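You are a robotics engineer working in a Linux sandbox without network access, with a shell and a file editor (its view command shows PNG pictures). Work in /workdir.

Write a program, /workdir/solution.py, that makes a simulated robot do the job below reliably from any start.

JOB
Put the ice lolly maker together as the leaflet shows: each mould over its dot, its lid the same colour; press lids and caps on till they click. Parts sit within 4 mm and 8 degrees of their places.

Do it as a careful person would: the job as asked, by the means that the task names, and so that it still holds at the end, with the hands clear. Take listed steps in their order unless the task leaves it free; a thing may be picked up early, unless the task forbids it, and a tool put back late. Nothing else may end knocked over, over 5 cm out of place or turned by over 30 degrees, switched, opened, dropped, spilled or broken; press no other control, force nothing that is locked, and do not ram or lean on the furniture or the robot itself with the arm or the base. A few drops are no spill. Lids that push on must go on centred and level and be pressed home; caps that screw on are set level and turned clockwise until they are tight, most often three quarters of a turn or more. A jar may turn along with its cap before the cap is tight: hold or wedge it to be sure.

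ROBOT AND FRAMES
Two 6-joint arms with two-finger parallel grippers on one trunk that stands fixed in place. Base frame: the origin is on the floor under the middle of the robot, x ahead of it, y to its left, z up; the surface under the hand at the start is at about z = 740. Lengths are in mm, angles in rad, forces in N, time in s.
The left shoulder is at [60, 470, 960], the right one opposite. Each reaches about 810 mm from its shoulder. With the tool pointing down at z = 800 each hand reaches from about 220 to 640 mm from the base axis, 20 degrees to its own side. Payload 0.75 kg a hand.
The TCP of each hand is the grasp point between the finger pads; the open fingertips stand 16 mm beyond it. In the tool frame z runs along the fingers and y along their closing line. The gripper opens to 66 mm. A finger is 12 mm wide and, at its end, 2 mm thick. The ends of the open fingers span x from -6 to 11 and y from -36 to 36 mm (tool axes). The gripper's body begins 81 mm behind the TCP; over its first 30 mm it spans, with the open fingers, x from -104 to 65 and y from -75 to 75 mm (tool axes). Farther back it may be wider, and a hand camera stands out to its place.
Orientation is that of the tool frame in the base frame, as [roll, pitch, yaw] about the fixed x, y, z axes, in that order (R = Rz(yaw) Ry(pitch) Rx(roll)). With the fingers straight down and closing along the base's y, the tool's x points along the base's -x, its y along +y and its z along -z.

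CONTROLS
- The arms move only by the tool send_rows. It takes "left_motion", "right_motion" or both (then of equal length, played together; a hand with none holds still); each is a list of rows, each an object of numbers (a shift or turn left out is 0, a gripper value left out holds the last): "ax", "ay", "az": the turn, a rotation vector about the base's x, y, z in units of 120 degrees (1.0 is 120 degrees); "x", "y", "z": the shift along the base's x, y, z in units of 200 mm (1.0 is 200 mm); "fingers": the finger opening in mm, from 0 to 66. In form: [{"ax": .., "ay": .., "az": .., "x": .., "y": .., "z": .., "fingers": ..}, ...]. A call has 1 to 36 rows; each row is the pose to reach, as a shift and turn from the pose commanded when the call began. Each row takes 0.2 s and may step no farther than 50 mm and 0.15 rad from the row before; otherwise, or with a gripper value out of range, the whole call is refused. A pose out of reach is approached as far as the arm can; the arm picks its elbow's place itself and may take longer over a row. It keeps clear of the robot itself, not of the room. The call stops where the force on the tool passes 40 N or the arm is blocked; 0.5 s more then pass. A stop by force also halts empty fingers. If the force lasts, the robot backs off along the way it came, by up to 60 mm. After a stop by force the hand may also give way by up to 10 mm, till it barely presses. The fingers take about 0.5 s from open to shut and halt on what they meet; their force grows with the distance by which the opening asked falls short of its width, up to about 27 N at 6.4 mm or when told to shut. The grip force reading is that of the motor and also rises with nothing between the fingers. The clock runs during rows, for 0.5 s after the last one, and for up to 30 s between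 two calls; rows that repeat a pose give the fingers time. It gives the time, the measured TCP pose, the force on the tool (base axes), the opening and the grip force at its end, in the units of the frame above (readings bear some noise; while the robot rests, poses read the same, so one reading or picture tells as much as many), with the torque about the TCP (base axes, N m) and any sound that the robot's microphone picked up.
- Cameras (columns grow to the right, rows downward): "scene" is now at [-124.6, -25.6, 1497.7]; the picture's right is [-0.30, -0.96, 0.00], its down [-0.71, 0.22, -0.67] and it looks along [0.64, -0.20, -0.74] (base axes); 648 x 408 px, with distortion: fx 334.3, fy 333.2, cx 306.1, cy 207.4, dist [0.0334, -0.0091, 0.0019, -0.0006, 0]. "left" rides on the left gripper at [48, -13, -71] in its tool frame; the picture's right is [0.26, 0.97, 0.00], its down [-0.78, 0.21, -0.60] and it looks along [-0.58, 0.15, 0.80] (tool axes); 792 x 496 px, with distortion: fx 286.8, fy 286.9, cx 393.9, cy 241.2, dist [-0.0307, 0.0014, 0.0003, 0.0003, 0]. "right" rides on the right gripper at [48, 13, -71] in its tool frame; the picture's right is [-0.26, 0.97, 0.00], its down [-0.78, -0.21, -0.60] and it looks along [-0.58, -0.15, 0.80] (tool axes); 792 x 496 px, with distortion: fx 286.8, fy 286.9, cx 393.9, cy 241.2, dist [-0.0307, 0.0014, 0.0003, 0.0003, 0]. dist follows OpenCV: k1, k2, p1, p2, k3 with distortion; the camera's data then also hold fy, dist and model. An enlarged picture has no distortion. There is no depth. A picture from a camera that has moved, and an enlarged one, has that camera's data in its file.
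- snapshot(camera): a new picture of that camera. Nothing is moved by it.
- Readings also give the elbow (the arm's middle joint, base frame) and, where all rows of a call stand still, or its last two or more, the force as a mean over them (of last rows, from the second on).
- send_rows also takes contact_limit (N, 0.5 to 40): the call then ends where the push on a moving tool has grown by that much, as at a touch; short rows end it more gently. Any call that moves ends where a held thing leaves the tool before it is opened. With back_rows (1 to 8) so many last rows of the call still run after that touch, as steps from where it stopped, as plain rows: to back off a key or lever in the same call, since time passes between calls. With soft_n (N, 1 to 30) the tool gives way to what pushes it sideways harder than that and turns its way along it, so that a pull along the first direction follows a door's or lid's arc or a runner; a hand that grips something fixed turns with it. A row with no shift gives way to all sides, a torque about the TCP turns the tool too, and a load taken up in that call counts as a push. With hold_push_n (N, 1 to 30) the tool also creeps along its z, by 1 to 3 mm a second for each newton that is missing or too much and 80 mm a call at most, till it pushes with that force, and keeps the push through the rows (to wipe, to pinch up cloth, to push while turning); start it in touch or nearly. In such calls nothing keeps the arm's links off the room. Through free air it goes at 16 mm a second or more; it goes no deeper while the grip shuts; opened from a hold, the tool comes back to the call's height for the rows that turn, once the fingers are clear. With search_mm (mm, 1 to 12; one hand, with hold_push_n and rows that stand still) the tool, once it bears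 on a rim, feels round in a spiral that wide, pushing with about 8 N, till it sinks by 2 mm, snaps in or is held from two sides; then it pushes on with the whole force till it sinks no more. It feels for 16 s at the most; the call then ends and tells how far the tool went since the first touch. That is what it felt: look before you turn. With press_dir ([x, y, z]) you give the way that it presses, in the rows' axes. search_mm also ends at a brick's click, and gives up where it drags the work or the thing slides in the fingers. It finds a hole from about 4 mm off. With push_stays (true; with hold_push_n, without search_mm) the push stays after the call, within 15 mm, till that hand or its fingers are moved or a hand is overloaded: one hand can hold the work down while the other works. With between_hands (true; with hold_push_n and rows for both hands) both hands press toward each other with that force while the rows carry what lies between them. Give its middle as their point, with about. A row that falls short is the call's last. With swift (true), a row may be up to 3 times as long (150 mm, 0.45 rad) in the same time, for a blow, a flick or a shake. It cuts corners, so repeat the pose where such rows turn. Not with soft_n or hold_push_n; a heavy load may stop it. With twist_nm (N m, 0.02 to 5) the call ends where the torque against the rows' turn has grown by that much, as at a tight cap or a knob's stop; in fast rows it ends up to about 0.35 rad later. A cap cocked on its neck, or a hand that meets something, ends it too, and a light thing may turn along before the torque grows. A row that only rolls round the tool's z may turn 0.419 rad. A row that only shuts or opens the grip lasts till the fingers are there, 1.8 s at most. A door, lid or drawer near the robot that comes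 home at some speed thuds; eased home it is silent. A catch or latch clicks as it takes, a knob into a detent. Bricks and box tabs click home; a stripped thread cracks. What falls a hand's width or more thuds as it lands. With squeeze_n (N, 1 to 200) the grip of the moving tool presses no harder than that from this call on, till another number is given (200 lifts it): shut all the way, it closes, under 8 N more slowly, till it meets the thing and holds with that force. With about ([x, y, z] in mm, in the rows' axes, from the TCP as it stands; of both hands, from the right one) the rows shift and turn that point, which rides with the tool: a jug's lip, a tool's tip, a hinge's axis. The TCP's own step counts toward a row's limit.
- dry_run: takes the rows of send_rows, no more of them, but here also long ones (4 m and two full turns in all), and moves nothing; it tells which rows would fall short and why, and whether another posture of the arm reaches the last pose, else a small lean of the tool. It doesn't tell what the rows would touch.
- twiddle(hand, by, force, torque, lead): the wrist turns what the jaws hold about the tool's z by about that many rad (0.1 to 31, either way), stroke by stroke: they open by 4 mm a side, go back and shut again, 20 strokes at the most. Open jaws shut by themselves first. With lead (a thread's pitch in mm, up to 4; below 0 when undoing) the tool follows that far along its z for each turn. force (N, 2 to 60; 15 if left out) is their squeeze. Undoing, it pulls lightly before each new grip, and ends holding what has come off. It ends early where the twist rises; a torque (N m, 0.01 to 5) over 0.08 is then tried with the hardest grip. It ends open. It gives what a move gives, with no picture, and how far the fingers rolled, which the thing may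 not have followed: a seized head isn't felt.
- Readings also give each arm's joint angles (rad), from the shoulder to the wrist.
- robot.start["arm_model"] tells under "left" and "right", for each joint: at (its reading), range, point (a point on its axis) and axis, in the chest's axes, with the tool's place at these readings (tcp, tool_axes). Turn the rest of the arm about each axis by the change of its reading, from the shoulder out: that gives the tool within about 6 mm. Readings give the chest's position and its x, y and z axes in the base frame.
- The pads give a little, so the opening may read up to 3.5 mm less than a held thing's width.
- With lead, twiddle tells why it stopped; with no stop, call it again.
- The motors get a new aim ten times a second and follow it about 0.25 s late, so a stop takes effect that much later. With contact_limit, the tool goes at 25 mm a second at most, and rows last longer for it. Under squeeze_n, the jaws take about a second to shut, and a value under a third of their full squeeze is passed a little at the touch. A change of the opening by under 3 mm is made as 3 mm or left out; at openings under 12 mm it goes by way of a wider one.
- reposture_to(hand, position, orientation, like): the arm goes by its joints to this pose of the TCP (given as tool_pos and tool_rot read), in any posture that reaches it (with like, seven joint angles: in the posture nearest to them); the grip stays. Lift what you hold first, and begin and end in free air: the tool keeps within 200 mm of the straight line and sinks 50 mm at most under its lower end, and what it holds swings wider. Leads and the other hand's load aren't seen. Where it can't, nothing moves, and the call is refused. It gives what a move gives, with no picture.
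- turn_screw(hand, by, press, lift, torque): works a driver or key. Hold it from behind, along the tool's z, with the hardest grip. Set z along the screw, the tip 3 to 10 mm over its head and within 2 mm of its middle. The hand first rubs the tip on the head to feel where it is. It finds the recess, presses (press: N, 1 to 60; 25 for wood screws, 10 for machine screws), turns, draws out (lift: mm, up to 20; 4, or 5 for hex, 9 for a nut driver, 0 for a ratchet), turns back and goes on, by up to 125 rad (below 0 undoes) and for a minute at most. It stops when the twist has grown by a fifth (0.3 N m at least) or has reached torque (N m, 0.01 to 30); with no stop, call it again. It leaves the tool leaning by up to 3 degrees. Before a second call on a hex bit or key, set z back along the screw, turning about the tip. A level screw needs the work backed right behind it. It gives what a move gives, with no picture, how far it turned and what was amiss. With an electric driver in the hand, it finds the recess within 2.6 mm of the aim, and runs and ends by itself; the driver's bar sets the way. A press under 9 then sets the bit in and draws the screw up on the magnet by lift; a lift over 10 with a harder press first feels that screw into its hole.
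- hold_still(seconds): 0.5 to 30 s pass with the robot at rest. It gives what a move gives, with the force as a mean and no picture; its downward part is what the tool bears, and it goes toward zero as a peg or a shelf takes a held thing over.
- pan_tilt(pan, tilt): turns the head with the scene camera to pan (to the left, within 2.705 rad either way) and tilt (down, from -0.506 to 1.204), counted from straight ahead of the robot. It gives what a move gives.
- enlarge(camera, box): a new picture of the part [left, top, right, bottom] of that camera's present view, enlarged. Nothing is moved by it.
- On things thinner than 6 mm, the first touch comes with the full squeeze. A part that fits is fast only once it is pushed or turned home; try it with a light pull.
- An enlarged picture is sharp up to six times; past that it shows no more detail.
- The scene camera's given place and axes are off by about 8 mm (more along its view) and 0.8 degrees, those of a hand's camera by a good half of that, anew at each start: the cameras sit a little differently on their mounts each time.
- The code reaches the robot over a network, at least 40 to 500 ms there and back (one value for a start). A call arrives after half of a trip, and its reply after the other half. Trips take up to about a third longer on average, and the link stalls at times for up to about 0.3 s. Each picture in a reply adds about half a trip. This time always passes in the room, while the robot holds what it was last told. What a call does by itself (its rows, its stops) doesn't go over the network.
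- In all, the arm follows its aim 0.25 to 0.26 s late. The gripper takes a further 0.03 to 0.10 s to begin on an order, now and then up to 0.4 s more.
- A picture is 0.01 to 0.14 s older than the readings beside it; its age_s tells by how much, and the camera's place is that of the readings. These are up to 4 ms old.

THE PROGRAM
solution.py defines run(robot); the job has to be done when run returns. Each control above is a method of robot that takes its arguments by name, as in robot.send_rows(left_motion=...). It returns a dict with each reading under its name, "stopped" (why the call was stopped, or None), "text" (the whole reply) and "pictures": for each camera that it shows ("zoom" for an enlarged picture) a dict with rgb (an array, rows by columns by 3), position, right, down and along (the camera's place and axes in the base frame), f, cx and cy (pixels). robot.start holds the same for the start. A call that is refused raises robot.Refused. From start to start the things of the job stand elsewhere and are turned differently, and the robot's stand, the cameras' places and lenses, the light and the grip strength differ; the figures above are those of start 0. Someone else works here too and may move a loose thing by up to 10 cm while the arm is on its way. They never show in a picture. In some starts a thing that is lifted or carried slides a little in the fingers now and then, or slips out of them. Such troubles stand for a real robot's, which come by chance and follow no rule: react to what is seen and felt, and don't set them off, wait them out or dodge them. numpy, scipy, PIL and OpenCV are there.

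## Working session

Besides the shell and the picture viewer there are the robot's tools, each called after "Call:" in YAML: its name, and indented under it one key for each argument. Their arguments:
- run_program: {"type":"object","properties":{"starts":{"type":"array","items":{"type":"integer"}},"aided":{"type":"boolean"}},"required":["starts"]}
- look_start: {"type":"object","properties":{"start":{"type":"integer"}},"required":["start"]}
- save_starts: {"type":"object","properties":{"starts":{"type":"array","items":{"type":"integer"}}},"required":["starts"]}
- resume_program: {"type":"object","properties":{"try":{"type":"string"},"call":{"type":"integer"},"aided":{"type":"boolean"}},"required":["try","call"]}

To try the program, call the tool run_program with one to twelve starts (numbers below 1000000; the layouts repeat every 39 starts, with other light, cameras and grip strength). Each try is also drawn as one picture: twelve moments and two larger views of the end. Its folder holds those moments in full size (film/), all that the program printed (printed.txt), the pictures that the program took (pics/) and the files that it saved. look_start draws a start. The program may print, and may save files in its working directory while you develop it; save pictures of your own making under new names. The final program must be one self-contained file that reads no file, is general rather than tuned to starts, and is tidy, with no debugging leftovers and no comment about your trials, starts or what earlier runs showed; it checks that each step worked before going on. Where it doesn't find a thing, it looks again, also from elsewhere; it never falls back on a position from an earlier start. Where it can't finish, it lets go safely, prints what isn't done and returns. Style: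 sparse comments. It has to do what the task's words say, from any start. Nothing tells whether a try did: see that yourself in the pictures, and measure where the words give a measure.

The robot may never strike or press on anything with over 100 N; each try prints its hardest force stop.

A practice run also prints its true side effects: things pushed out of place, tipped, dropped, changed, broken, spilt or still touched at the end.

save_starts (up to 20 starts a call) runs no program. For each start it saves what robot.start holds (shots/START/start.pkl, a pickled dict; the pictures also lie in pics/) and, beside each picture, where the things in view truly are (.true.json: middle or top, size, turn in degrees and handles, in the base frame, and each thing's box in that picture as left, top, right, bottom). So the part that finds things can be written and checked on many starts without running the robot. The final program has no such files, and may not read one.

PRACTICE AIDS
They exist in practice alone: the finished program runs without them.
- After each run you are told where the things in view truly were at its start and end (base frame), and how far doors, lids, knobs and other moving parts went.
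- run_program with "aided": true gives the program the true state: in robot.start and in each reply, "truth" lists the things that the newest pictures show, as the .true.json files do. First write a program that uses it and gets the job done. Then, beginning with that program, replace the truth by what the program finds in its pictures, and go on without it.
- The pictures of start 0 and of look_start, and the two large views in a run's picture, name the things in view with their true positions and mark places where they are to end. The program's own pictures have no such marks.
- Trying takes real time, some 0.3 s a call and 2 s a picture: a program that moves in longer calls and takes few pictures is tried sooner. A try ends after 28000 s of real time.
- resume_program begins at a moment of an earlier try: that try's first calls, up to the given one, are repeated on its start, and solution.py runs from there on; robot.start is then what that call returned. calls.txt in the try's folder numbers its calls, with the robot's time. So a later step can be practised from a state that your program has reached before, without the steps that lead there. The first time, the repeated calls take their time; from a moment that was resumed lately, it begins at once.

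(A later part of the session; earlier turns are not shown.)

```bash
cd /workdir; cat src/b_world.py src/c_rig.py
```

```text
# ---------------------------------------------------------------- arms

class Arm:
    """Kinematics of one arm; q are its six joint angles as the motors read them."""
    LINKS = np.array([[0, 0, 0], [0, 0, 0], [59.5, 0, 300], [0, 0, 200], [0, 0, 100], [0, 0, 0]])
    TOOL = 199.8
    LOW = np.array([-2.9, -1.7, 0.62, -2.8, 0.25, -2.85])
    HIGH = np.array([2.9, 1.17, 2.9, 2.8, 2.1, 2.85])
    # A joint rests until its aim is this far off; smaller steps than STILL aren't made.
    PLAY = np.array([3.3, 13, 5.5, 2, 3, 2]) / 1000
    STILL = np.array([0.5, 0.9, 1.0, 2.0, 2.0, 2.5]) / 1000
    # The share of its slack that a resting joint keeps, and how far one reading is believed.
    EASE = np.array([1, 1, 0.5, 1, 1, 1])
    TRUST = np.array([0.6, 0.5, 0.4, 0.4, 0.4, 0.4])
    SAG = np.array([0, 0.013, 0, 0, 0, 0])
    STIFFNESS = np.array([200, 230, 450, 40, 120, 30]) * 1000.0
    # Errors: joint zeros, sag under load, pose of the foot, and what is left over at the tool.
    DOUBT = np.r_[[0.035] * 6, 0, 0.003, 0.004, 0.02, 0.02, 0, [12] * 3, [0.025] * 3, [0.5] * 3, [0.002] * 3]

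    def __init__(self, name, index):
        self.name, self.index = name, index
        self.sign = 1 if name == "right" else -1
        self.shoulder = np.array([60.0, -470.0 * self.sign, 960.0])
        self.q, self.opening, self.held, self.span = np.zeros(6), 66.0, None, 0.0
        self.slack, self.bend, self.play, self.force = self.SAG, np.zeros(6), self.PLAY, np.zeros(3)

    def chain(self, q):
        """The tool's pose, and each joint's axis and place."""
        R, p, axes, places = EYE, self.shoulder, [], []
        for k, (link, angle) in enumerate(zip(self.LINKS, q)):
            p = p + R @ link
            c, s = np.cos(angle), np.sin(angle)
            if k in (1, 2, 4):
                axes.append(R[:, 1])
                R = R @ np.array([[c, 0, s], [0, 1, 0], [-s, 0, c]])
            else:
                axes.append(R[:, 2] * self.sign)
                R = R @ np.array([[c, -s * self.sign, 0], [s * self.sign, c, 0], [0, 0, 1]])
            places.append(p)
        return pose(p + self.TOOL * R[:, 2], R), np.array(axes), np.array(places)

    def angles(self, T):
        """Joint angles for one or many tool poses; out of reach, the arm is stretched."""
        x, y, z = np.moveaxis(T[..., :3, 3] - self.TOOL * T[..., :3, 2] - self.shoulder, -1, 0)
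        upper, fore, kink = np.hypot(59.5, 300), 300.0, np.arctan2(59.5, 300)
        yaw, span = np.arctan2(y, x), np.sqrt(x * x + y * y + z * z)
        rise = np.arccos(np.clip((upper ** 2 + span ** 2 - fore ** 2) / (2 * upper * span), -1, 1))
        bend = np.arccos(np.clip((span ** 2 - upper ** 2 - fore ** 2) / (2 * upper * fore), -1, 1))
        q2, q3 = np.arctan2(np.hypot(x, y), z) - rise - kink, bend + kink
        M = Rotation.from_euler("ZY", np.stack([yaw, q2 + q3], -1)).inv().as_matrix() @ T[..., :3, :3]
        return np.stack([self.sign * yaw, q2, q3, self.sign * np.arctan2(M[..., 1, 2], M[..., 0, 2]),
                         np.arccos(np.clip(M[..., 2, 2], -1, 1)),
                         self.sign * np.arctan2(M[..., 2, 1], -M[..., 2, 0])], -1)

    def margin(self, q):
        return np.minimum(q - self.LOW, self.HIGH - q).min(-1)

    def load(self, q):
        """Torque of the arm's weight on each joint."""
        T, axes, P = self.chain(q)
        masses = [(1, 0.8, (P[1] + P[2]) / 2), (2, 0.8, (P[2] + P[4]) / 2), (5, 0.9, P[4] + T[:3, :3] @ [-15, 0, 80])]
        lever = sum((np.arange(6) <= last)[:, None] * m * (at - P) for last, m, at in masses)
        return -0.00981 * (lever[:, 1] * axes[:, 0] - lever[:, 0] * axes[:, 1])

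    def true_pose(self, q, error):
        """The tool's true pose at these readings, and its twists for each error."""
        load = self.load(q)
        T, axes, places = self.chain(q + error[:6] + error[6:12] * load)
        foot = nudge(pose(self.shoulder), error[12:18])
        shift = foot @ pose(-self.shoulder)
        T, axes, places = nudge(shift @ T, error[18:]), axes @ shift[:3, :3].T, apply(shift, places)
        joints = np.c_[np.cross(places, axes), axes].T
        return T, np.c_[joints, joints * load, twists(foot[:3, 3], EYE), twists(T[:3, 3], EYE)]

    def readings_for(self, T, error):
        """The readings at which the tool truly has this pose (or these poses)."""
        T = np.array(T)
        T[..., :3, :3] = rot(-error[21:]) @ T[..., :3, :3]
        T[..., :3, 3] -= error[18:21]
        q = self.angles(pose(self.shoulder) @ inverse(nudge(pose(self.shoulder), error[12:18])) @ T) - error[:6]
        return q - error[6:12] * self.load(q if q.ndim == 1 else self.q)


# ---------------------------------------------------------------- the filter

class World:
    def __init__(self):
        self.x, self.P = np.zeros(0), np.zeros((0, 0))
        self.arms = [Arm(name, self.claim(24)) for name in ("left", "right")]
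        for arm in self.arms:
            self.P[arm.index, arm.index] = np.diag(arm.DOUBT ** 2)
            arm.camera = Body(self.claim(6), parent=arm)
            arm.fingers = Fingers(self.claim(6), parent=arm)
        self.head = Body(self.claim(6))
        self.base = Part(self.claim(6), "base", "white")
        self.plate = Part(self.claim(6), "plate", "teal")
        self.rack = Part(self.claim(6), "rack", "wood")
        self.posts = [Part(self.claim(6), "post", "teal") for _ in range(2)]
        self.caps = [Part(self.claim(6), "cap", "white") for _ in range(2)]
        self.moulds = [Part(self.claim(6), "mould", c) for c in COLOURS]
        self.lids = [Part(self.claim(6), "lid", c) for c in COLOURS]
        self.sticks = [Part(self.claim(6), "stick", "white") for _ in range(4)]
        self.parts = [self.base, self.plate, self.rack] + self.posts + self.caps + self.moulds + self.lids + self.sticks

    def claim(self, count):
        self.x, self.P = np.pad(self.x, (0, count)), np.pad(self.P, (0, count))
        return slice(len(self.x) - count, len(self.x))

    def frame(self, body):
        """The body's pose in the room, and its twists for each entry of the state."""
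        if body is None:
            return np.eye(4), np.zeros((6, len(self.x)))
        if isinstance(body, Arm):
            J = np.zeros((6, len(self.x)))
            T, J[:, body.index] = body.true_pose(body.q, self.x[body.index])
            return T, J
        outer, J = self.frame(body.parent)
        T = outer @ nudge(body.T, self.x[body.index])
        J[:, body.index] = twists(T[:3, 3], outer[:3, :3])
        return T, J

    def pose(self, body):
        if body is None or isinstance(body, Arm):
            return self.frame(body)[0]
        return self.pose(body.parent) @ nudge(body.T, self.x[body.index])

    def relative(self, body, other):
        return inverse(self.pose(other)) @ self.pose(body)

    def put(self, body, parent, T, shift, turn, pivot=(0, 0, 0)):
        """Starts the body afresh at T in its parent, with these doubts."""
        body.parent, body.T, body.known = parent, T, True
        self.x[body.index] = self.P[body.index] = self.P[:, body.index] = 0
        self.loosen(body, shift, turn, pivot)

    def loosen(self, body, shift, turn, pivot=(0, 0, 0)):
        """Adds doubt along and about the parent's axes; the turn is about a point of the body."""
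        M = twists(body.T[:3, :3] @ pivot, EYE) * np.r_[np.ones(3) * shift, np.ones(3) * turn]
        self.P[body.index, body.index] += M @ M.T

    def moved(self, arm, q):
        """New readings: what was left over at the tool fades with the way."""
        keep = np.exp(-norm((q - arm.q) * [500, 500, 400, 200, 200, 100]) / 150)
        rest = slice(arm.index.stop - 6, arm.index.stop)
        self.x[rest] *= keep
        self.P[rest] *= keep
        self.P[:, rest] *= keep
        self.P[rest, rest] += np.diag(arm.DOUBT[-6:] ** 2 * (1 - keep ** 2))
        arm.q = q

    def doubt(self, body, other, point=(0, 0, 0)):
        """Covariance of a point of the body as seen from the other body."""
        (T, J), (_, K) = self.frame(body), self.frame(other)
        A = np.c_[EYE, np.cross(apply(T, point), EYE)] @ (J - K)
        return A @ self.P @ A.T, A

    def correct(self, A, miss, sigma):
        """A measurement: A times the state's error is that miss."""
        gain = self.P @ A.T @ np.linalg.inv(A @ self.P @ A.T + np.diag(np.ones(len(A)) * np.square(sigma)))
        self.x += gain @ miss
        self.P -= gain @ A @ self.P

    def outline(self, view, body, others):
        """The body's edge points that this view can show against another colour."""
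        T = self.pose(body)
        scale = view.scale(apply(T, UP * body.height / 2))
        X, N, tangents, tones = body.edges(apply(inverse(T), view.eye), max(5 * scale, 1.5))
        X, N, tangents = apply(T, X), N @ T[:3, :3].T, tangents @ T[:3, :3].T
        keep = view.shows(X)
        if body.kind == "fingers" or not keep.any():
            return X[keep], N[keep], tangents[keep], tones[keep]
        across = unit(np.cross(tangents, X - view.eye))
        D = X + across * (np.sign((across * N).sum(1)) * 2 * view.scale(X))[:, None] - view.eye
        length = np.linalg.norm(D, axis=1)
        for other, place in others + [(body, T)]:
            middle = apply(place, UP * other.height / 2) - view.eye
            near = keep & (np.linalg.norm(np.cross(D, middle), axis=1) < length * (other.radius + other.height / 2 + 9))
            back = inverse(place)
            for solid in other.solids if near.any() else ():
                t, inside = solid.crossings(np.tile(apply(back, view.eye), (near.sum(), 1)), D[near] @ back[:3, :3].T)
                ahead = (t - 1) * length[near, None] < -np.where(other is body, 5, 2)
                alike = (tones[near] == solid.colour)[:, None] & (solid.colour != "grey")
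                keep[near] &= ~(inside & (t > 0) & (ahead | alike)).any(1)
        for arm in self.arms:
            if arm is view.camera.parent or arm is body.parent:
                back = inverse(self.pose(arm))
                keep &= ~arm.fingers.hide(apply(back, view.eye), (X - view.eye) @ back[:3, :3].T)
        return X[keep], N[keep], tangents[keep], tones[keep]

    def seek(self, view, body, X, n, tones):
        """Moves the estimate to where the outline suits the picture best within its doubt."""
        C, A = self.doubt(body, view.camera, apply(inverse(self.pose(body)), X.mean(0)))
        variances, axes = np.linalg.eigh(C)
        sigmas = np.sqrt(np.maximum(variances, 1e-6))
        uv = view.project(X)
        rates = [np.abs(((view.project(X + axis) - uv) * n).sum(1)).mean() for axis in axes.T]
        stride = 1.2
        while np.prod([2 * int(2.8 * s * r / stride) + 1 for s, r in zip(sigmas, rates)]) > 14000:
            stride *= 1.1
        steps = [np.arange(-int(2.8 * s * r / stride), int(2.8 * s * r / stride) + 1) * stride / r
                 for s, r in zip(sigmas, rates)]
        grid = np.stack(np.meshgrid(*steps), -1).reshape(-1, 3)
        some = slice(None, None, len(X) // 70 + 1)
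        score = view.contrast(X[some], n[some], tones[some], grid @ axes.T, 2 + 0.7 * stride)
        best = grid[(score - 0.012 * ((grid / sigmas) ** 2).sum(1)).argmax()]
        self.x += self.P @ A.T @ axes @ (best / sigmas ** 2)
        return 2.5 + stride

    def sight(self, view, body, need=0.5, spread=None):
        """Fits the body to the picture. Gives the share of its outline found, or None out of view."""
        prior = self.x.copy()
        others = [(p, self.pose(p)) for p in self.parts if p.known and p is not body]
        for _ in range(12):
            view.T, K = self.frame(view.camera)
            X, N, tangents, tones = self.outline(view, body, others)
            if len(X) < 12:
                self.x = prior
                return None
            uv, n = view.normals(X, N, tangents)
            g = np.stack([((view.project(X + 0.01 * e) - uv) * n).sum(1) * 100 for e in EYE], 1)
            G, A = np.c_[g, np.cross(X, g)], self.frame(body)[1] - K
            S = A @ self.P @ A.T
            if spread is None:
                spread = max(1.7, 1.3 * np.sqrt(np.percentile(((G @ S) * G).sum(1), 80)))
                if spread > 4.5:
                    spread = self.seek(view, body, X, n, tones)
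                    continue
            miss, found = view.find_edges(uv, n, tones, spread)
            # Each outline may also be shifted and fattened a little in the picture.
            H, S = np.c_[G, n, np.ones(len(n))], block_diag(S, np.diag([0.15, 0.15, 0.3]) ** 2)
            noise = np.hypot(max(0.4, 0.25 * spread), 0.15 / view.scale(X))
            aim, left = miss + G @ A @ (self.x - prior), miss
            for width in (1.0, 0.6, 0.45):
                w = found * min(1, 60 / len(X)) / noise ** 2 / (1 + (left / (width * spread + 0.3)) ** 2) ** 2
                information = (H.T * w) @ H
                damping = np.linalg.inv(np.eye(9) + information @ S)
                pull = damping @ (H.T * w) @ aim
                left = aim - H @ S @ pull
            self.x = prior + self.P @ A.T @ pull[:6]
            if spread < 1.5:
                break
            spread *= 0.65
        share = (found & (np.abs(left) < 0.8 + 0.2 / view.scale(X))).mean()
        if share < need or pull @ S @ pull > 30:
            self.x = prior
            return min(share, need - 0.01)
        PA = self.P @ A.T
        self.P -= PA @ (damping @ information)[:6, :6] @ PA.T
        self.P = (self.P + self.P.T) / 2
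        return share

    def hunt(self, views, part):
        """Searches the part's own doubt for the pose that suits these views; gives the views that show it."""
        others = [(p, self.pose(p)) for p in self.parts if p.known and p is not part]
        variances, axes = np.linalg.eigh(self.P[part.index, part.index])
        axes = axes * np.sqrt(np.maximum(variances, 0))
        outlines, stiffness = [], np.zeros((6, 6))
        for view in views:
            view.T = self.pose(view.camera)
            X, N, tangents, _ = self.outline(view, part, others)
            if len(X) >= 12:
                X, N, tangents = (a[::len(X) // 130 + 1] for a in (X, N, tangents))
                uv, n = view.normals(X, N, tangents)
                rates = np.array([(view.project(X + 0.1 * (t[:3] + np.cross(t[3:], X))) - uv) * 10
                                  for t in (self.frame(part)[1][:, part.index] @ axes).T])
                outlines.append((view, uv, n, rates))
                stiffness += (rates * n).sum(2) @ (rates * n).sum(2).T / len(X)
        if not outlines:
            return []
        random = np.random.default_rng(0)
        tries = random.normal(size=(4000, 6)) * np.linspace(0, 1.5, 4000)[:, None]
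        for blur in 3.0, 2.5, 2.0, 1.5, 1.2, 1.0:
            score = np.mean([view.nearness(uv + np.tensordot(tries, rates, 1), n, blur) for view, uv, n, rates in outlines], 0)
            best = tries[np.argsort(0.004 * (tries ** 2).sum(1) - score)[:int(20 * blur ** 2)]]
            scatter = np.linalg.cholesky(np.linalg.inv(4 * np.eye(6) + 8 * stiffness / blur ** 2))
            tries = np.r_[best, random.choice(best, 2500) + random.normal(size=(2500, 6)) @ scatter.T]
        self.x[part.index] += axes @ best[0]
        return [view for view, *_ in outlines]

    def best_fit(self, part, parent, starts, fit, need=0.55):
        """Keeps the best fit from several starts: each a bonus, a pose and its doubts."""
        best = (0, part.known, part.parent, part.T, self.x, self.P)
        x, P = self.x, self.P
        for bonus, *start in starts:
            self.x, self.P = x.copy(), P.copy()
            self.put(part, parent, *start)
            share = fit() or 0
            if share >= need and share + bonus > best[0]:
                best = (share + bonus, True, parent, part.T, self.x, self.P)
        score, part.known, part.parent, part.T, self.x, self.P = best
        return score > 0

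    def gripped(self, part, arm, turn=0.0):
        """The part's pose between the fingers, turned so much about their line, and its doubts."""
        T = pose(PADS, rot(EYE[1] * turn)) @ pose(-PADS) @ self.relative(part, arm)
        x, y, z = apply(inverse(T), PADS)
        pivot = np.array([x, np.sign(y) * STRIP, z] if part.flat else [0, 0, z])
        T[1, 3] -= apply(T, pivot)[1]
        return T, [2, 0.5 + part.flat, 2], [0.025 + 0.04 * part.flat, 0.06, 0.025], pivot

    def fit_held(self, views, part):
        """Fits a part that may have slid or turned between the fingers."""
        def fit():
            self.hunt(views, part)
            self.put(part, arm, *self.gripped(part, arm))
            shares = [self.sight(view, part, 0.4, 2.0) for view in self.hunt(views, part)]
            return np.mean([share for share in shares if share is not None] or 0)

        arm = part.parent
        return any(self.best_fit(part, arm, [(0, *self.gripped(part, arm, turn)) for turn in turns], fit, need)
                   for turns, need in (([0], 0.75), (np.arange(-5, 6) * 0.2, 0.68)))

    def regain(self, view, part):
        """Fits a part that has slid a little on the table."""
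        starts = [(0, nudge(self.pose(part), np.r_[0, 0, 0, UP * turn]), [7, 7, 0.3], [0.002, 0.002, 0.03])
                  for turn in (0, -0.06, 0.06)]
        return self.best_fit(part, None, starts, lambda: self.sight(view, part, 0.55))

    def candidates(self, view, part, area, yaws):
        """Upright poses in that area at which the part's outline suits the picture, best first."""
        view.T = self.pose(view.camera)
        step, cell = (5.0, 150) if part.flat else (2.5, 50)
        grid = np.mgrid[area[0]:area[1]:step, area[2]:area[3]:step].reshape(2, -1).T
        grid = np.c_[grid, np.full(len(grid), part.rest)]
        tone = np.maximum(view.map("yellow"), view.map("green")) if part is self.base else view.map(part.colour)
        around = int({"base": 130, "plate": 24, "rack": 24}.get(part.kind, 4) / view.scale(grid.mean(0)))
        tone = cv2.dilate((tone > 0.3).astype(np.float32), np.ones((around, around)))
        grid = grid[sample(tone, view.project(grid + UP * 0.7 * part.height)) > 0.5]
        cells = np.unique(grid[:, :2] // cell, axis=0, return_inverse=True)[1].ravel()
        found = []
        for k, yaw in itertools.product(set(cells), yaws):
            places = grid[cells == k]
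            T = pose(places.mean(0), rot(UP * yaw))
            X, N, tangents, tones = part.edges(apply(inverse(T), view.eye), 12 if part.flat else 4)
            some = slice(None, None, len(X) // 50 + 1)
            X, N, tangents = apply(T, X[some]), N[some] @ T[:3, :3].T, tangents[some] @ T[:3, :3].T
            score = view.contrast(X, view.normals(X, N, tangents)[1], tones[some], places - T[:3, 3],
                                  step / view.scale(T[:3, 3]) * (1.2 if part.flat else 0.8))
            for j in np.argsort(-score)[:1 if part.flat else 20]:
                found.append((score[j], pose(places[j], T[:3, :3])))
        others = [(p, inverse(self.pose(p))) for p in self.parts
                  if p.known and p.colour == part.colour and part not in p.holders()]
        best = []
        for score, T in sorted(found, key=lambda f: -f[0]):
            if not score > 0.22 or len(best) == 5:
                break
            line = T[:3, 3] + UP * part.height / 2 + np.outer(np.arange(0, 200, 4), unit(view.eye - T[:3, 3]))
            taken = any(p.distance(apply(back, line)).min() < 1 for p, back in others)
            if not taken and all(norm((T - B)[:2, 3]) > 15 for _, B in best):
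                best.append((score, T))
        return best

    def find(self, view, part, area):
        """Looks for the part anywhere in the area (x from, x to, y from, y to)."""
        yaws = np.arange(0, 360 if part is self.base else 1 + 179 * part.flat, 5) * DEG
        if any(p.parent is part for p in self.parts):
            yaws = heading(self.pose(part)) + np.arange(-85, 90, 5) * DEG
        starts = [(score, T, [40, 40, 0.3], [0.002, 0.002, 0.1 * part.flat])
                  for score, T in self.candidates(view, part, area, yaws)]
        return self.best_fit(part, None, starts, lambda: self.sight(view, part, 0.55, 10 if part.flat else 3.5))
# ---------------------------------------------------------------- the robot

def tool_axes(azimuth, tilt, roll=0.0):
    """Fingers down, their tips leaning toward the azimuth; the camera is on the near side."""
    turns = np.stack(np.broadcast_arrays(azimuth, np.pi - np.asarray(tilt), roll), -1)
    return Rotation.from_euler("ZYX", turns).as_matrix()


def raised(T, height):
    T = np.array(T)
    T[..., 2, 3] += height
    return T


def between(A, B, t):
    return nudge(A, t * np.r_[B[:3, 3] - A[:3, 3], rotvec(B[:3, :3] @ A[:3, :3].T)])


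def gap(A, B):
    return norm(A[:3, 3] - B[:3, 3]), norm(rotvec(A[:3, :3] @ B[:3, :3].T))


def eased(path):
    """The path without its start, slowing down toward its end."""
    while len(path) > 2 and norm(path[-1] - path[-2]) < 1e-4:
        path = path[:-1]
    last = path[-1] - path[-2]
    return path[1:-1] + [path[-1] - share * last for share in ((0.4, 0.12, 0) if norm(last) > 0.02 else (0,))]


class Rig:
    """Moves the arms to true poses and takes the pictures."""

    def __init__(self, robot, world):
        self.robot, self.world, self.clicked = robot, world, False
        self.read(robot.start)
        for arm in world.arms:
            mount = inverse(arm.chain(arm.q)[0]) @ camera_pose(robot.start["pictures"][arm.name])
            world.put(arm.camera, arm, mount, [4.5, 4, 5], 0.008)

    def call(self, control, **arguments):
        try:
            reply = getattr(self.robot, control)(**arguments)
        except self.robot.Refused as refusal:
            raise Trouble(f"{control} was refused: {refusal}")
        self.clicked |= any(sound in str(reply.get("heard")) for sound in ("snap", "click"))
        return reply

    def read(self, reply):
        for arm in self.world.arms:
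            R = Rotation.from_euler("xyz", reply[arm.name + "_tool_rot"]).as_matrix()
            self.world.moved(arm, arm.angles(pose(reply[arm.name + "_tool_pos"], R)))
            arm.opening = float(reply[arm.name + "_opening"])
            arm.force = np.array(reply[arm.name + "_ft_force"], float)
        return reply

    def readings_for(self, arm, T):
        return arm.readings_for(T, self.world.x[arm.index])

    def send(self, arm, aims, fingers=None, **options):
        """Gives the motors these aims in turn. False if the arm didn't get through them."""
        last = origin = arm.chain(arm.q + arm.slack)[0]
        poses = []
        for aim in aims:
            T = arm.chain(aim)[0]
            shift, turn = gap(T, last)
            count = int(max(shift / 45, turn / 0.14)) + 1
            poses += [between(last, T, (k + 1) / count) for k in range(count)]
            last = T
        poses.append(last)
        for first in range(0, len(poses), 36):
            rows = []
            for T in poses[first:first + 36]:
                step = np.r_[(T[:3, 3] - origin[:3, 3]) / 200, rotvec(T[:3, :3] @ origin[:3, :3].T) / (120 * DEG)]
                rows.append(dict(zip(("x", "y", "z", "ax", "ay", "az"), step.tolist())))
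                if fingers is not None:
                    rows[-1]["fingers"] = float(fingers)
            origin = T
            reply = self.read(self.call("send_rows", **{arm.name + "_motion": rows}, **options))
            done = not reply["stopped"] and "out of reach" not in reply["text"]
            arm.slack, arm.bend = (aims[-1] - arm.q, arm.bend) if done else (arm.SAG, np.zeros(6))
            if arm.held and arm.opening < arm.span / 2:
                part, arm.held = arm.held, None
                part.known = False
                raise Trouble(f"the {part.name} slipped out of the fingers")
            if not done:
                return False
        return True

    def follow(self, arm, path, bend=None, **options):
        """Leads the joints along the path, taking up their play wherever one reverses.

        With a bend the hand may be in touch, and the aims lie that much beyond the path.
        """
        before = slack = np.clip(arm.slack - arm.bend, -arm.play, arm.play)
        arm.bend = np.zeros(6) if bend is None else bend
        start, q, run, aims = arm.q, arm.q, np.zeros(6), []
        for goal in path:
            step = np.where(np.abs(goal - q) > arm.STILL, goal - q, 0)
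            slack = np.where(step == 0, slack * arm.EASE, np.sign(step) * arm.play)
            run = np.where(run * step < 0, step, run + step)
            q = q + step
            aims.append(q + slack + arm.bend)
        if not self.send(arm, aims, **options):
            return False
        if bend is None:
            near = np.abs(q - start).max() < 0.12
            swing = np.abs(slack - before) / arm.play
            learn = (swing > 1.5) & near & (np.abs(run) > 0.002)
            over = (arm.q - q) * np.sign(slack) / 2
            arm.play = np.clip(arm.play - 0.12 * over * learn, 0.5 * arm.PLAY, 1.5 * arm.PLAY)
            slid = (np.abs(run) > 0.002) & ((arm.q - q + run) * np.sign(run) > 0.0015)
            expected = np.where(slid, np.sign(run) * arm.play, np.clip(arm.slack, -arm.play, arm.play))
            arm.slack = arm.slack + (arm.TRUST if near else 0.8) * (expected - arm.slack)
        return True

    def creep(self, arm, goal, point, push=None):
        """A short move of a point of the tool. The elbow rests if a slight lean makes up for it."""
        T, J = self.world.frame(arm)
        J, tip = J[:, arm.index][:, :6], apply(T, point)
        A = np.r_[J[:3] + np.cross(J[3:].T, tip).T, 40 * J[3:]]
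        miss = np.r_[apply(goal, point) - tip, 40 * rotvec(goal[:3, :3] @ T[:3, :3].T)]
        step = np.linalg.lstsq(A * [1, 1, 0, 1, 1, 1], miss, rcond=None)[0]
        if norm(A @ step - miss) > 40 * 1.1 * DEG:
            step = np.linalg.solve(A, miss)
        return self.follow(arm, [arm.q + step], None if push is None else -push * A[2] / arm.STIFFNESS)

    def straight(self, arm, start, goals, step=28.0):
        """Joint angles along straight lines through these true tool poses."""
        path = []
        for a, b in zip([start] + goals, goals):
            shift, turn = gap(a, b)
            count = int(max(shift, turn * 250) / step) + 1
            path += [self.readings_for(arm, between(a, b, (k + 1) / count)) for k in range(count)]
        return path

    def jointwise(self, arm, start, goal, floor):
        """Joint angles from start to a true pose, with the tool no lower than the floor."""
        end = self.readings_for(arm, goal)
        path = []
        for q in np.linspace(start, end, int(norm((end - start) * [13, 13, 11, 7, 8, 7])) + 2)[1:-1]:
            T = arm.true_pose(q, self.world.x[arm.index])[0]
            q = self.readings_for(arm, raised(T, max(0.0, floor - T[2, 3])))
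            path.append(np.clip(q, arm.LOW - 0.1, arm.HIGH + 0.04))
        return path + [end]

    def line(self, arm, goals, step=28.0, **options):
        return self.follow(arm, eased([arm.q] + self.straight(arm, self.world.pose(arm), goals, step)), **options)

    def grip(self, arm, opening, **options):
        return self.send(arm, [arm.q + arm.slack] * 2, fingers=opening, **options)

    def hand_view(self, arm):
        picture = self.call("snapshot", camera=arm.name)["pictures"][arm.name]
        self.world.moved(arm, arm.angles(camera_pose(picture) @ inverse(arm.camera.T)))
        return View(picture, arm.camera)

    def aim_head(self):
        self.read(self.call("pan_tilt", pan=0.0, tilt=0.93))
        self.overview = View(self.call("snapshot", camera="scene")["pictures"]["scene"], self.world.head)
        self.world.put(self.world.head, None, self.overview.T, 8, 0.014)

    def head_view(self, points, focal):
        """Enlarged pictures of the scene camera that cover these points, joined into one."""
        wide = self.overview
        wide.T = self.world.pose(self.world.head)
        limit = np.array(wide.free.shape[::-1])
        size = np.ceil(limit * max(wide.f[0] / focal, 1 / 6))
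        uv = np.clip(wide.project(np.array(points, float)), 0, limit)
        counts = np.ceil(np.ptp(uv, axis=0) / (0.94 * size)).clip(1).astype(int)
        middle, tiles = (uv.min(0) + uv.max(0)) / 2, []
        for place in itertools.product(*map(range, counts)):
            corner = np.clip(middle + (place - (counts - 1) / 2) * 0.92 * size - size / 2, 0, limit - size).round()
            box = np.r_[corner, corner + size].astype(int).tolist()
            tiles.append(self.call("enlarge", camera="scene", box=box)["pictures"]["zoom"])
        f = tiles[0]["f"]
        low = np.min([np.array([-t["cx"], -t["cy"]]) * f / t["f"] for t in tiles], axis=0)
        high = np.max([(t["rgb"].shape[1::-1] - np.array([t["cx"], t["cy"]])) * f / t["f"] for t in tiles], axis=0)
        whole = np.zeros((*(high - low).round().astype(int)[::-1], 3), np.uint8)
        for t in tiles:
            k = f / t["f"]
            M = np.array([[k, 0, -k * t["cx"] - low[0]], [0, k, -k * t["cy"] - low[1]]])
            cv2.warpAffine(np.ascontiguousarray(t["rgb"]), M, whole.shape[1::-1], whole, borderMode=cv2.BORDER_TRANSPARENT)
        return View(dict(tiles[0], rgb=whole, cx=-low[0], cy=-low[1]), self.world.head)
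```

```bash
cd /workdir; cat src/d_plan.py
```

```text
# ---------------------------------------------------------------- choosing grips

# Width between the fingers; how far they open; the height in the part that the fingertips reach down to
# and how far they may miss it; the hand's least and greatest lean; how deep the part goes into its seat;
# how hard it may be pushed at the rim, on the way in and at the end.
Handling = namedtuple("Handling", "width opening tip band least most depth forces")
HANDLING = {"post": Handling(17.7, 32, 50.0, 5.0, 9, 57, 16, (4, 12, 4)),
            "plate": Handling(12.0, 36, -3.5, 2.5, 0, 42, 16, (4, 8, 0)),
            "cap": Handling(22.0, 36, 3.6, 1.8, 0, 48, 9, (8, 8, 20)),
            "mould": Handling(33.5, 48, 76.0, 2.5, 0, 54, 70, (8, 12, 4)),
            "lid": Handling(41.8, 54, 2.8, 2.0, 0, 48, 9, (8, 8, 20)),
            "stick": Handling(15.3, 30, 82.0, 5.0, 18, 54, 62, (4, 12, 4))}
AZIMUTHS = np.arange(-180, 180, 10) * DEG


def poses(p, R):
    T = np.tile(np.eye(4), (*R.shape[:-2], 1, 1))
    T[..., :3, :3], T[..., :3, 3] = R, p
    return T


TURNS = poses(0, rot(AZIMUTHS[:, None] * UP))


def hand_points(opening):
    z = np.array([16, 9, 2, -6, -15, -26, -38, -50, -62])
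    x0, x1, y0, y1 = (np.interp(-z, -Fingers.SECTIONS[:, 0], Fingers.SECTIONS[:, k]) for k in range(1, 5))
    fingers = [np.c_[x, side * (opening / 2 + y), z]
               for x in (x0, (x0 + x1) / 2, x1) for y in (y0, y1) for side in (-1, 1)]
    body = [itertools.product((-22, 22), np.linspace(-78, 78, 9), (-76, -100)),
            itertools.product((42, 65), (-25, 0, 25), (-68, -96)),
            itertools.product((-115, -70), (-21, 21), (-100, -142)),
            itertools.product((-30, 30), (-30, 30), (-130, -170, -210))]
    return np.concatenate(fingers + [list(points) for points in body])


def grips(part):
    """Poses of the tool in the part's frame, each with a cost."""
    how, out = HANDLING[part.kind], []
    ways = itertools.product(range(-18, 19, 6), DOT_X.values(), (-STRIP, STRIP)) if part.flat else [(0, 0, 0)]
    for (roll, along, across), tilt in itertools.product(ways, range(how.least, how.most + 1, 6 if part.flat else 3)):
        R, slant = tool_axes(0.0, tilt * DEG, roll * DEG), np.sin(tilt * DEG)
        tips = [along + {"post": 7, "stick": 7, "plate": 12}.get(part.kind, 4) * slant, across, how.tip + 6 * slant]
        out.append((pose(tips - R @ [2.5, 0, 16], R), (tilt / 28) ** 2 + (roll / 8) ** 2 + (along / 60) ** 2))
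    return out


class Planner:
    def __init__(self, world):
        self.world, self.leaflets, self.shunned = world, [], []

    def clearance(self, X, skip):
        """How far these points are from the table, the robot's trunk, the leaflets and the known parts."""
        trunk = np.maximum(X[..., 0] - 188, X[..., 2] - 840)
        room = np.min([X[..., 2] - TABLE, trunk] + [leaflet.distance(X) - 10 for leaflet in self.leaflets], axis=0)
        for part in self.world.parts:
            if part.known and part is not skip:
                T = self.world.pose(part)
                near = np.linalg.norm(X[..., :2] - T[:2, 3], axis=-1) < part.radius + 40
                near &= X[..., 2] < T[2, 3] + part.height + 30
                room[near] = np.minimum(room[near], part.distance(apply(inverse(T), X[near])))
        return room

    def costs(self, arm, tools, part, lift):
        """What speaks against each of these tool poses; infinite where it can't be taken."""
        error = self.world.x[arm.index]
        q, above = (arm.readings_for(raised(tools, h), error) for h in (-4, lift))
        margin = np.minimum(arm.margin(q), arm.margin(above))
        cost = np.where(margin > 0, (np.maximum(0.3 - margin, 0) / 0.3) ** 2, np.inf)
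        cost += 0.25 * q[:, 3] ** 2 + 0.08 * q[:, 5] ** 2 + 3 * np.maximum(0.6 - q[:, 4], 0)
        cost += 5 * np.maximum(1.25 - q[:, 2], 0) ** 2
        hand = hand_points(HANDLING[part.kind].opening)
        some = np.isfinite(cost)
        X = hand @ tools[some, :3, :3].transpose(0, 2, 1) + tools[some, None, :3, 3]
        back = 16 - hand[:, 2]
        need, wish = 1.2 + 0.08 * back, 1.5 + 0.2 * np.minimum(back, 80)
        spare = ((self.clearance(X, part) - need) / wish).min(1)
        cost[some] += np.where(spare > 0, 2 * np.maximum(1 - spare, 0) ** 2, 30 - 30 * spare)
        # Bottles of another job stand to the left.
        among = np.minimum(np.minimum(X[..., 1] - 295, TABLE + 100 - X[..., 2]), X[..., 0] - 380)
        cost[some] += np.clip(among.max(1) / 5, 0, 4)
        for other, T in self.shunned:
            alike = np.linalg.norm(tools[:, :3] - T[:3], axis=1) < [0.5, 0.5, 0.5, 40]
            cost += (0.7 * alike[:, 3] + 1.5 * alike.all(1)) * (other is arm)
        return cost

    def best_turn(self, arm, part, T, grip, lift):
        """The best tool pose for holding the part at T in this grip, and its cost."""
        turns = TURNS[[0, len(TURNS) // 2]] if part.flat else TURNS
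        tools = T @ turns @ grip
        cost = self.costs(arm, tools, part, lift)
        return tools[cost.argmin()], cost.min()

    def carry(self, arm, part, start, goal, lifts):
        """The best grip for taking the part from start to goal: cost, and the tool's pose at the start."""
        best = (np.inf, None)
        for grip, cost in sorted(grips(part), key=lambda g: g[1]):
            if cost < best[0]:
                tool, first = self.best_turn(arm, part, start, grip, lifts[0])
                if cost + first < best[0]:
                    best = min(best, (cost + first + self.best_turn(arm, part, goal, grip, lifts[1])[1], tool),
                               key=lambda b: b[0])
        return best
```

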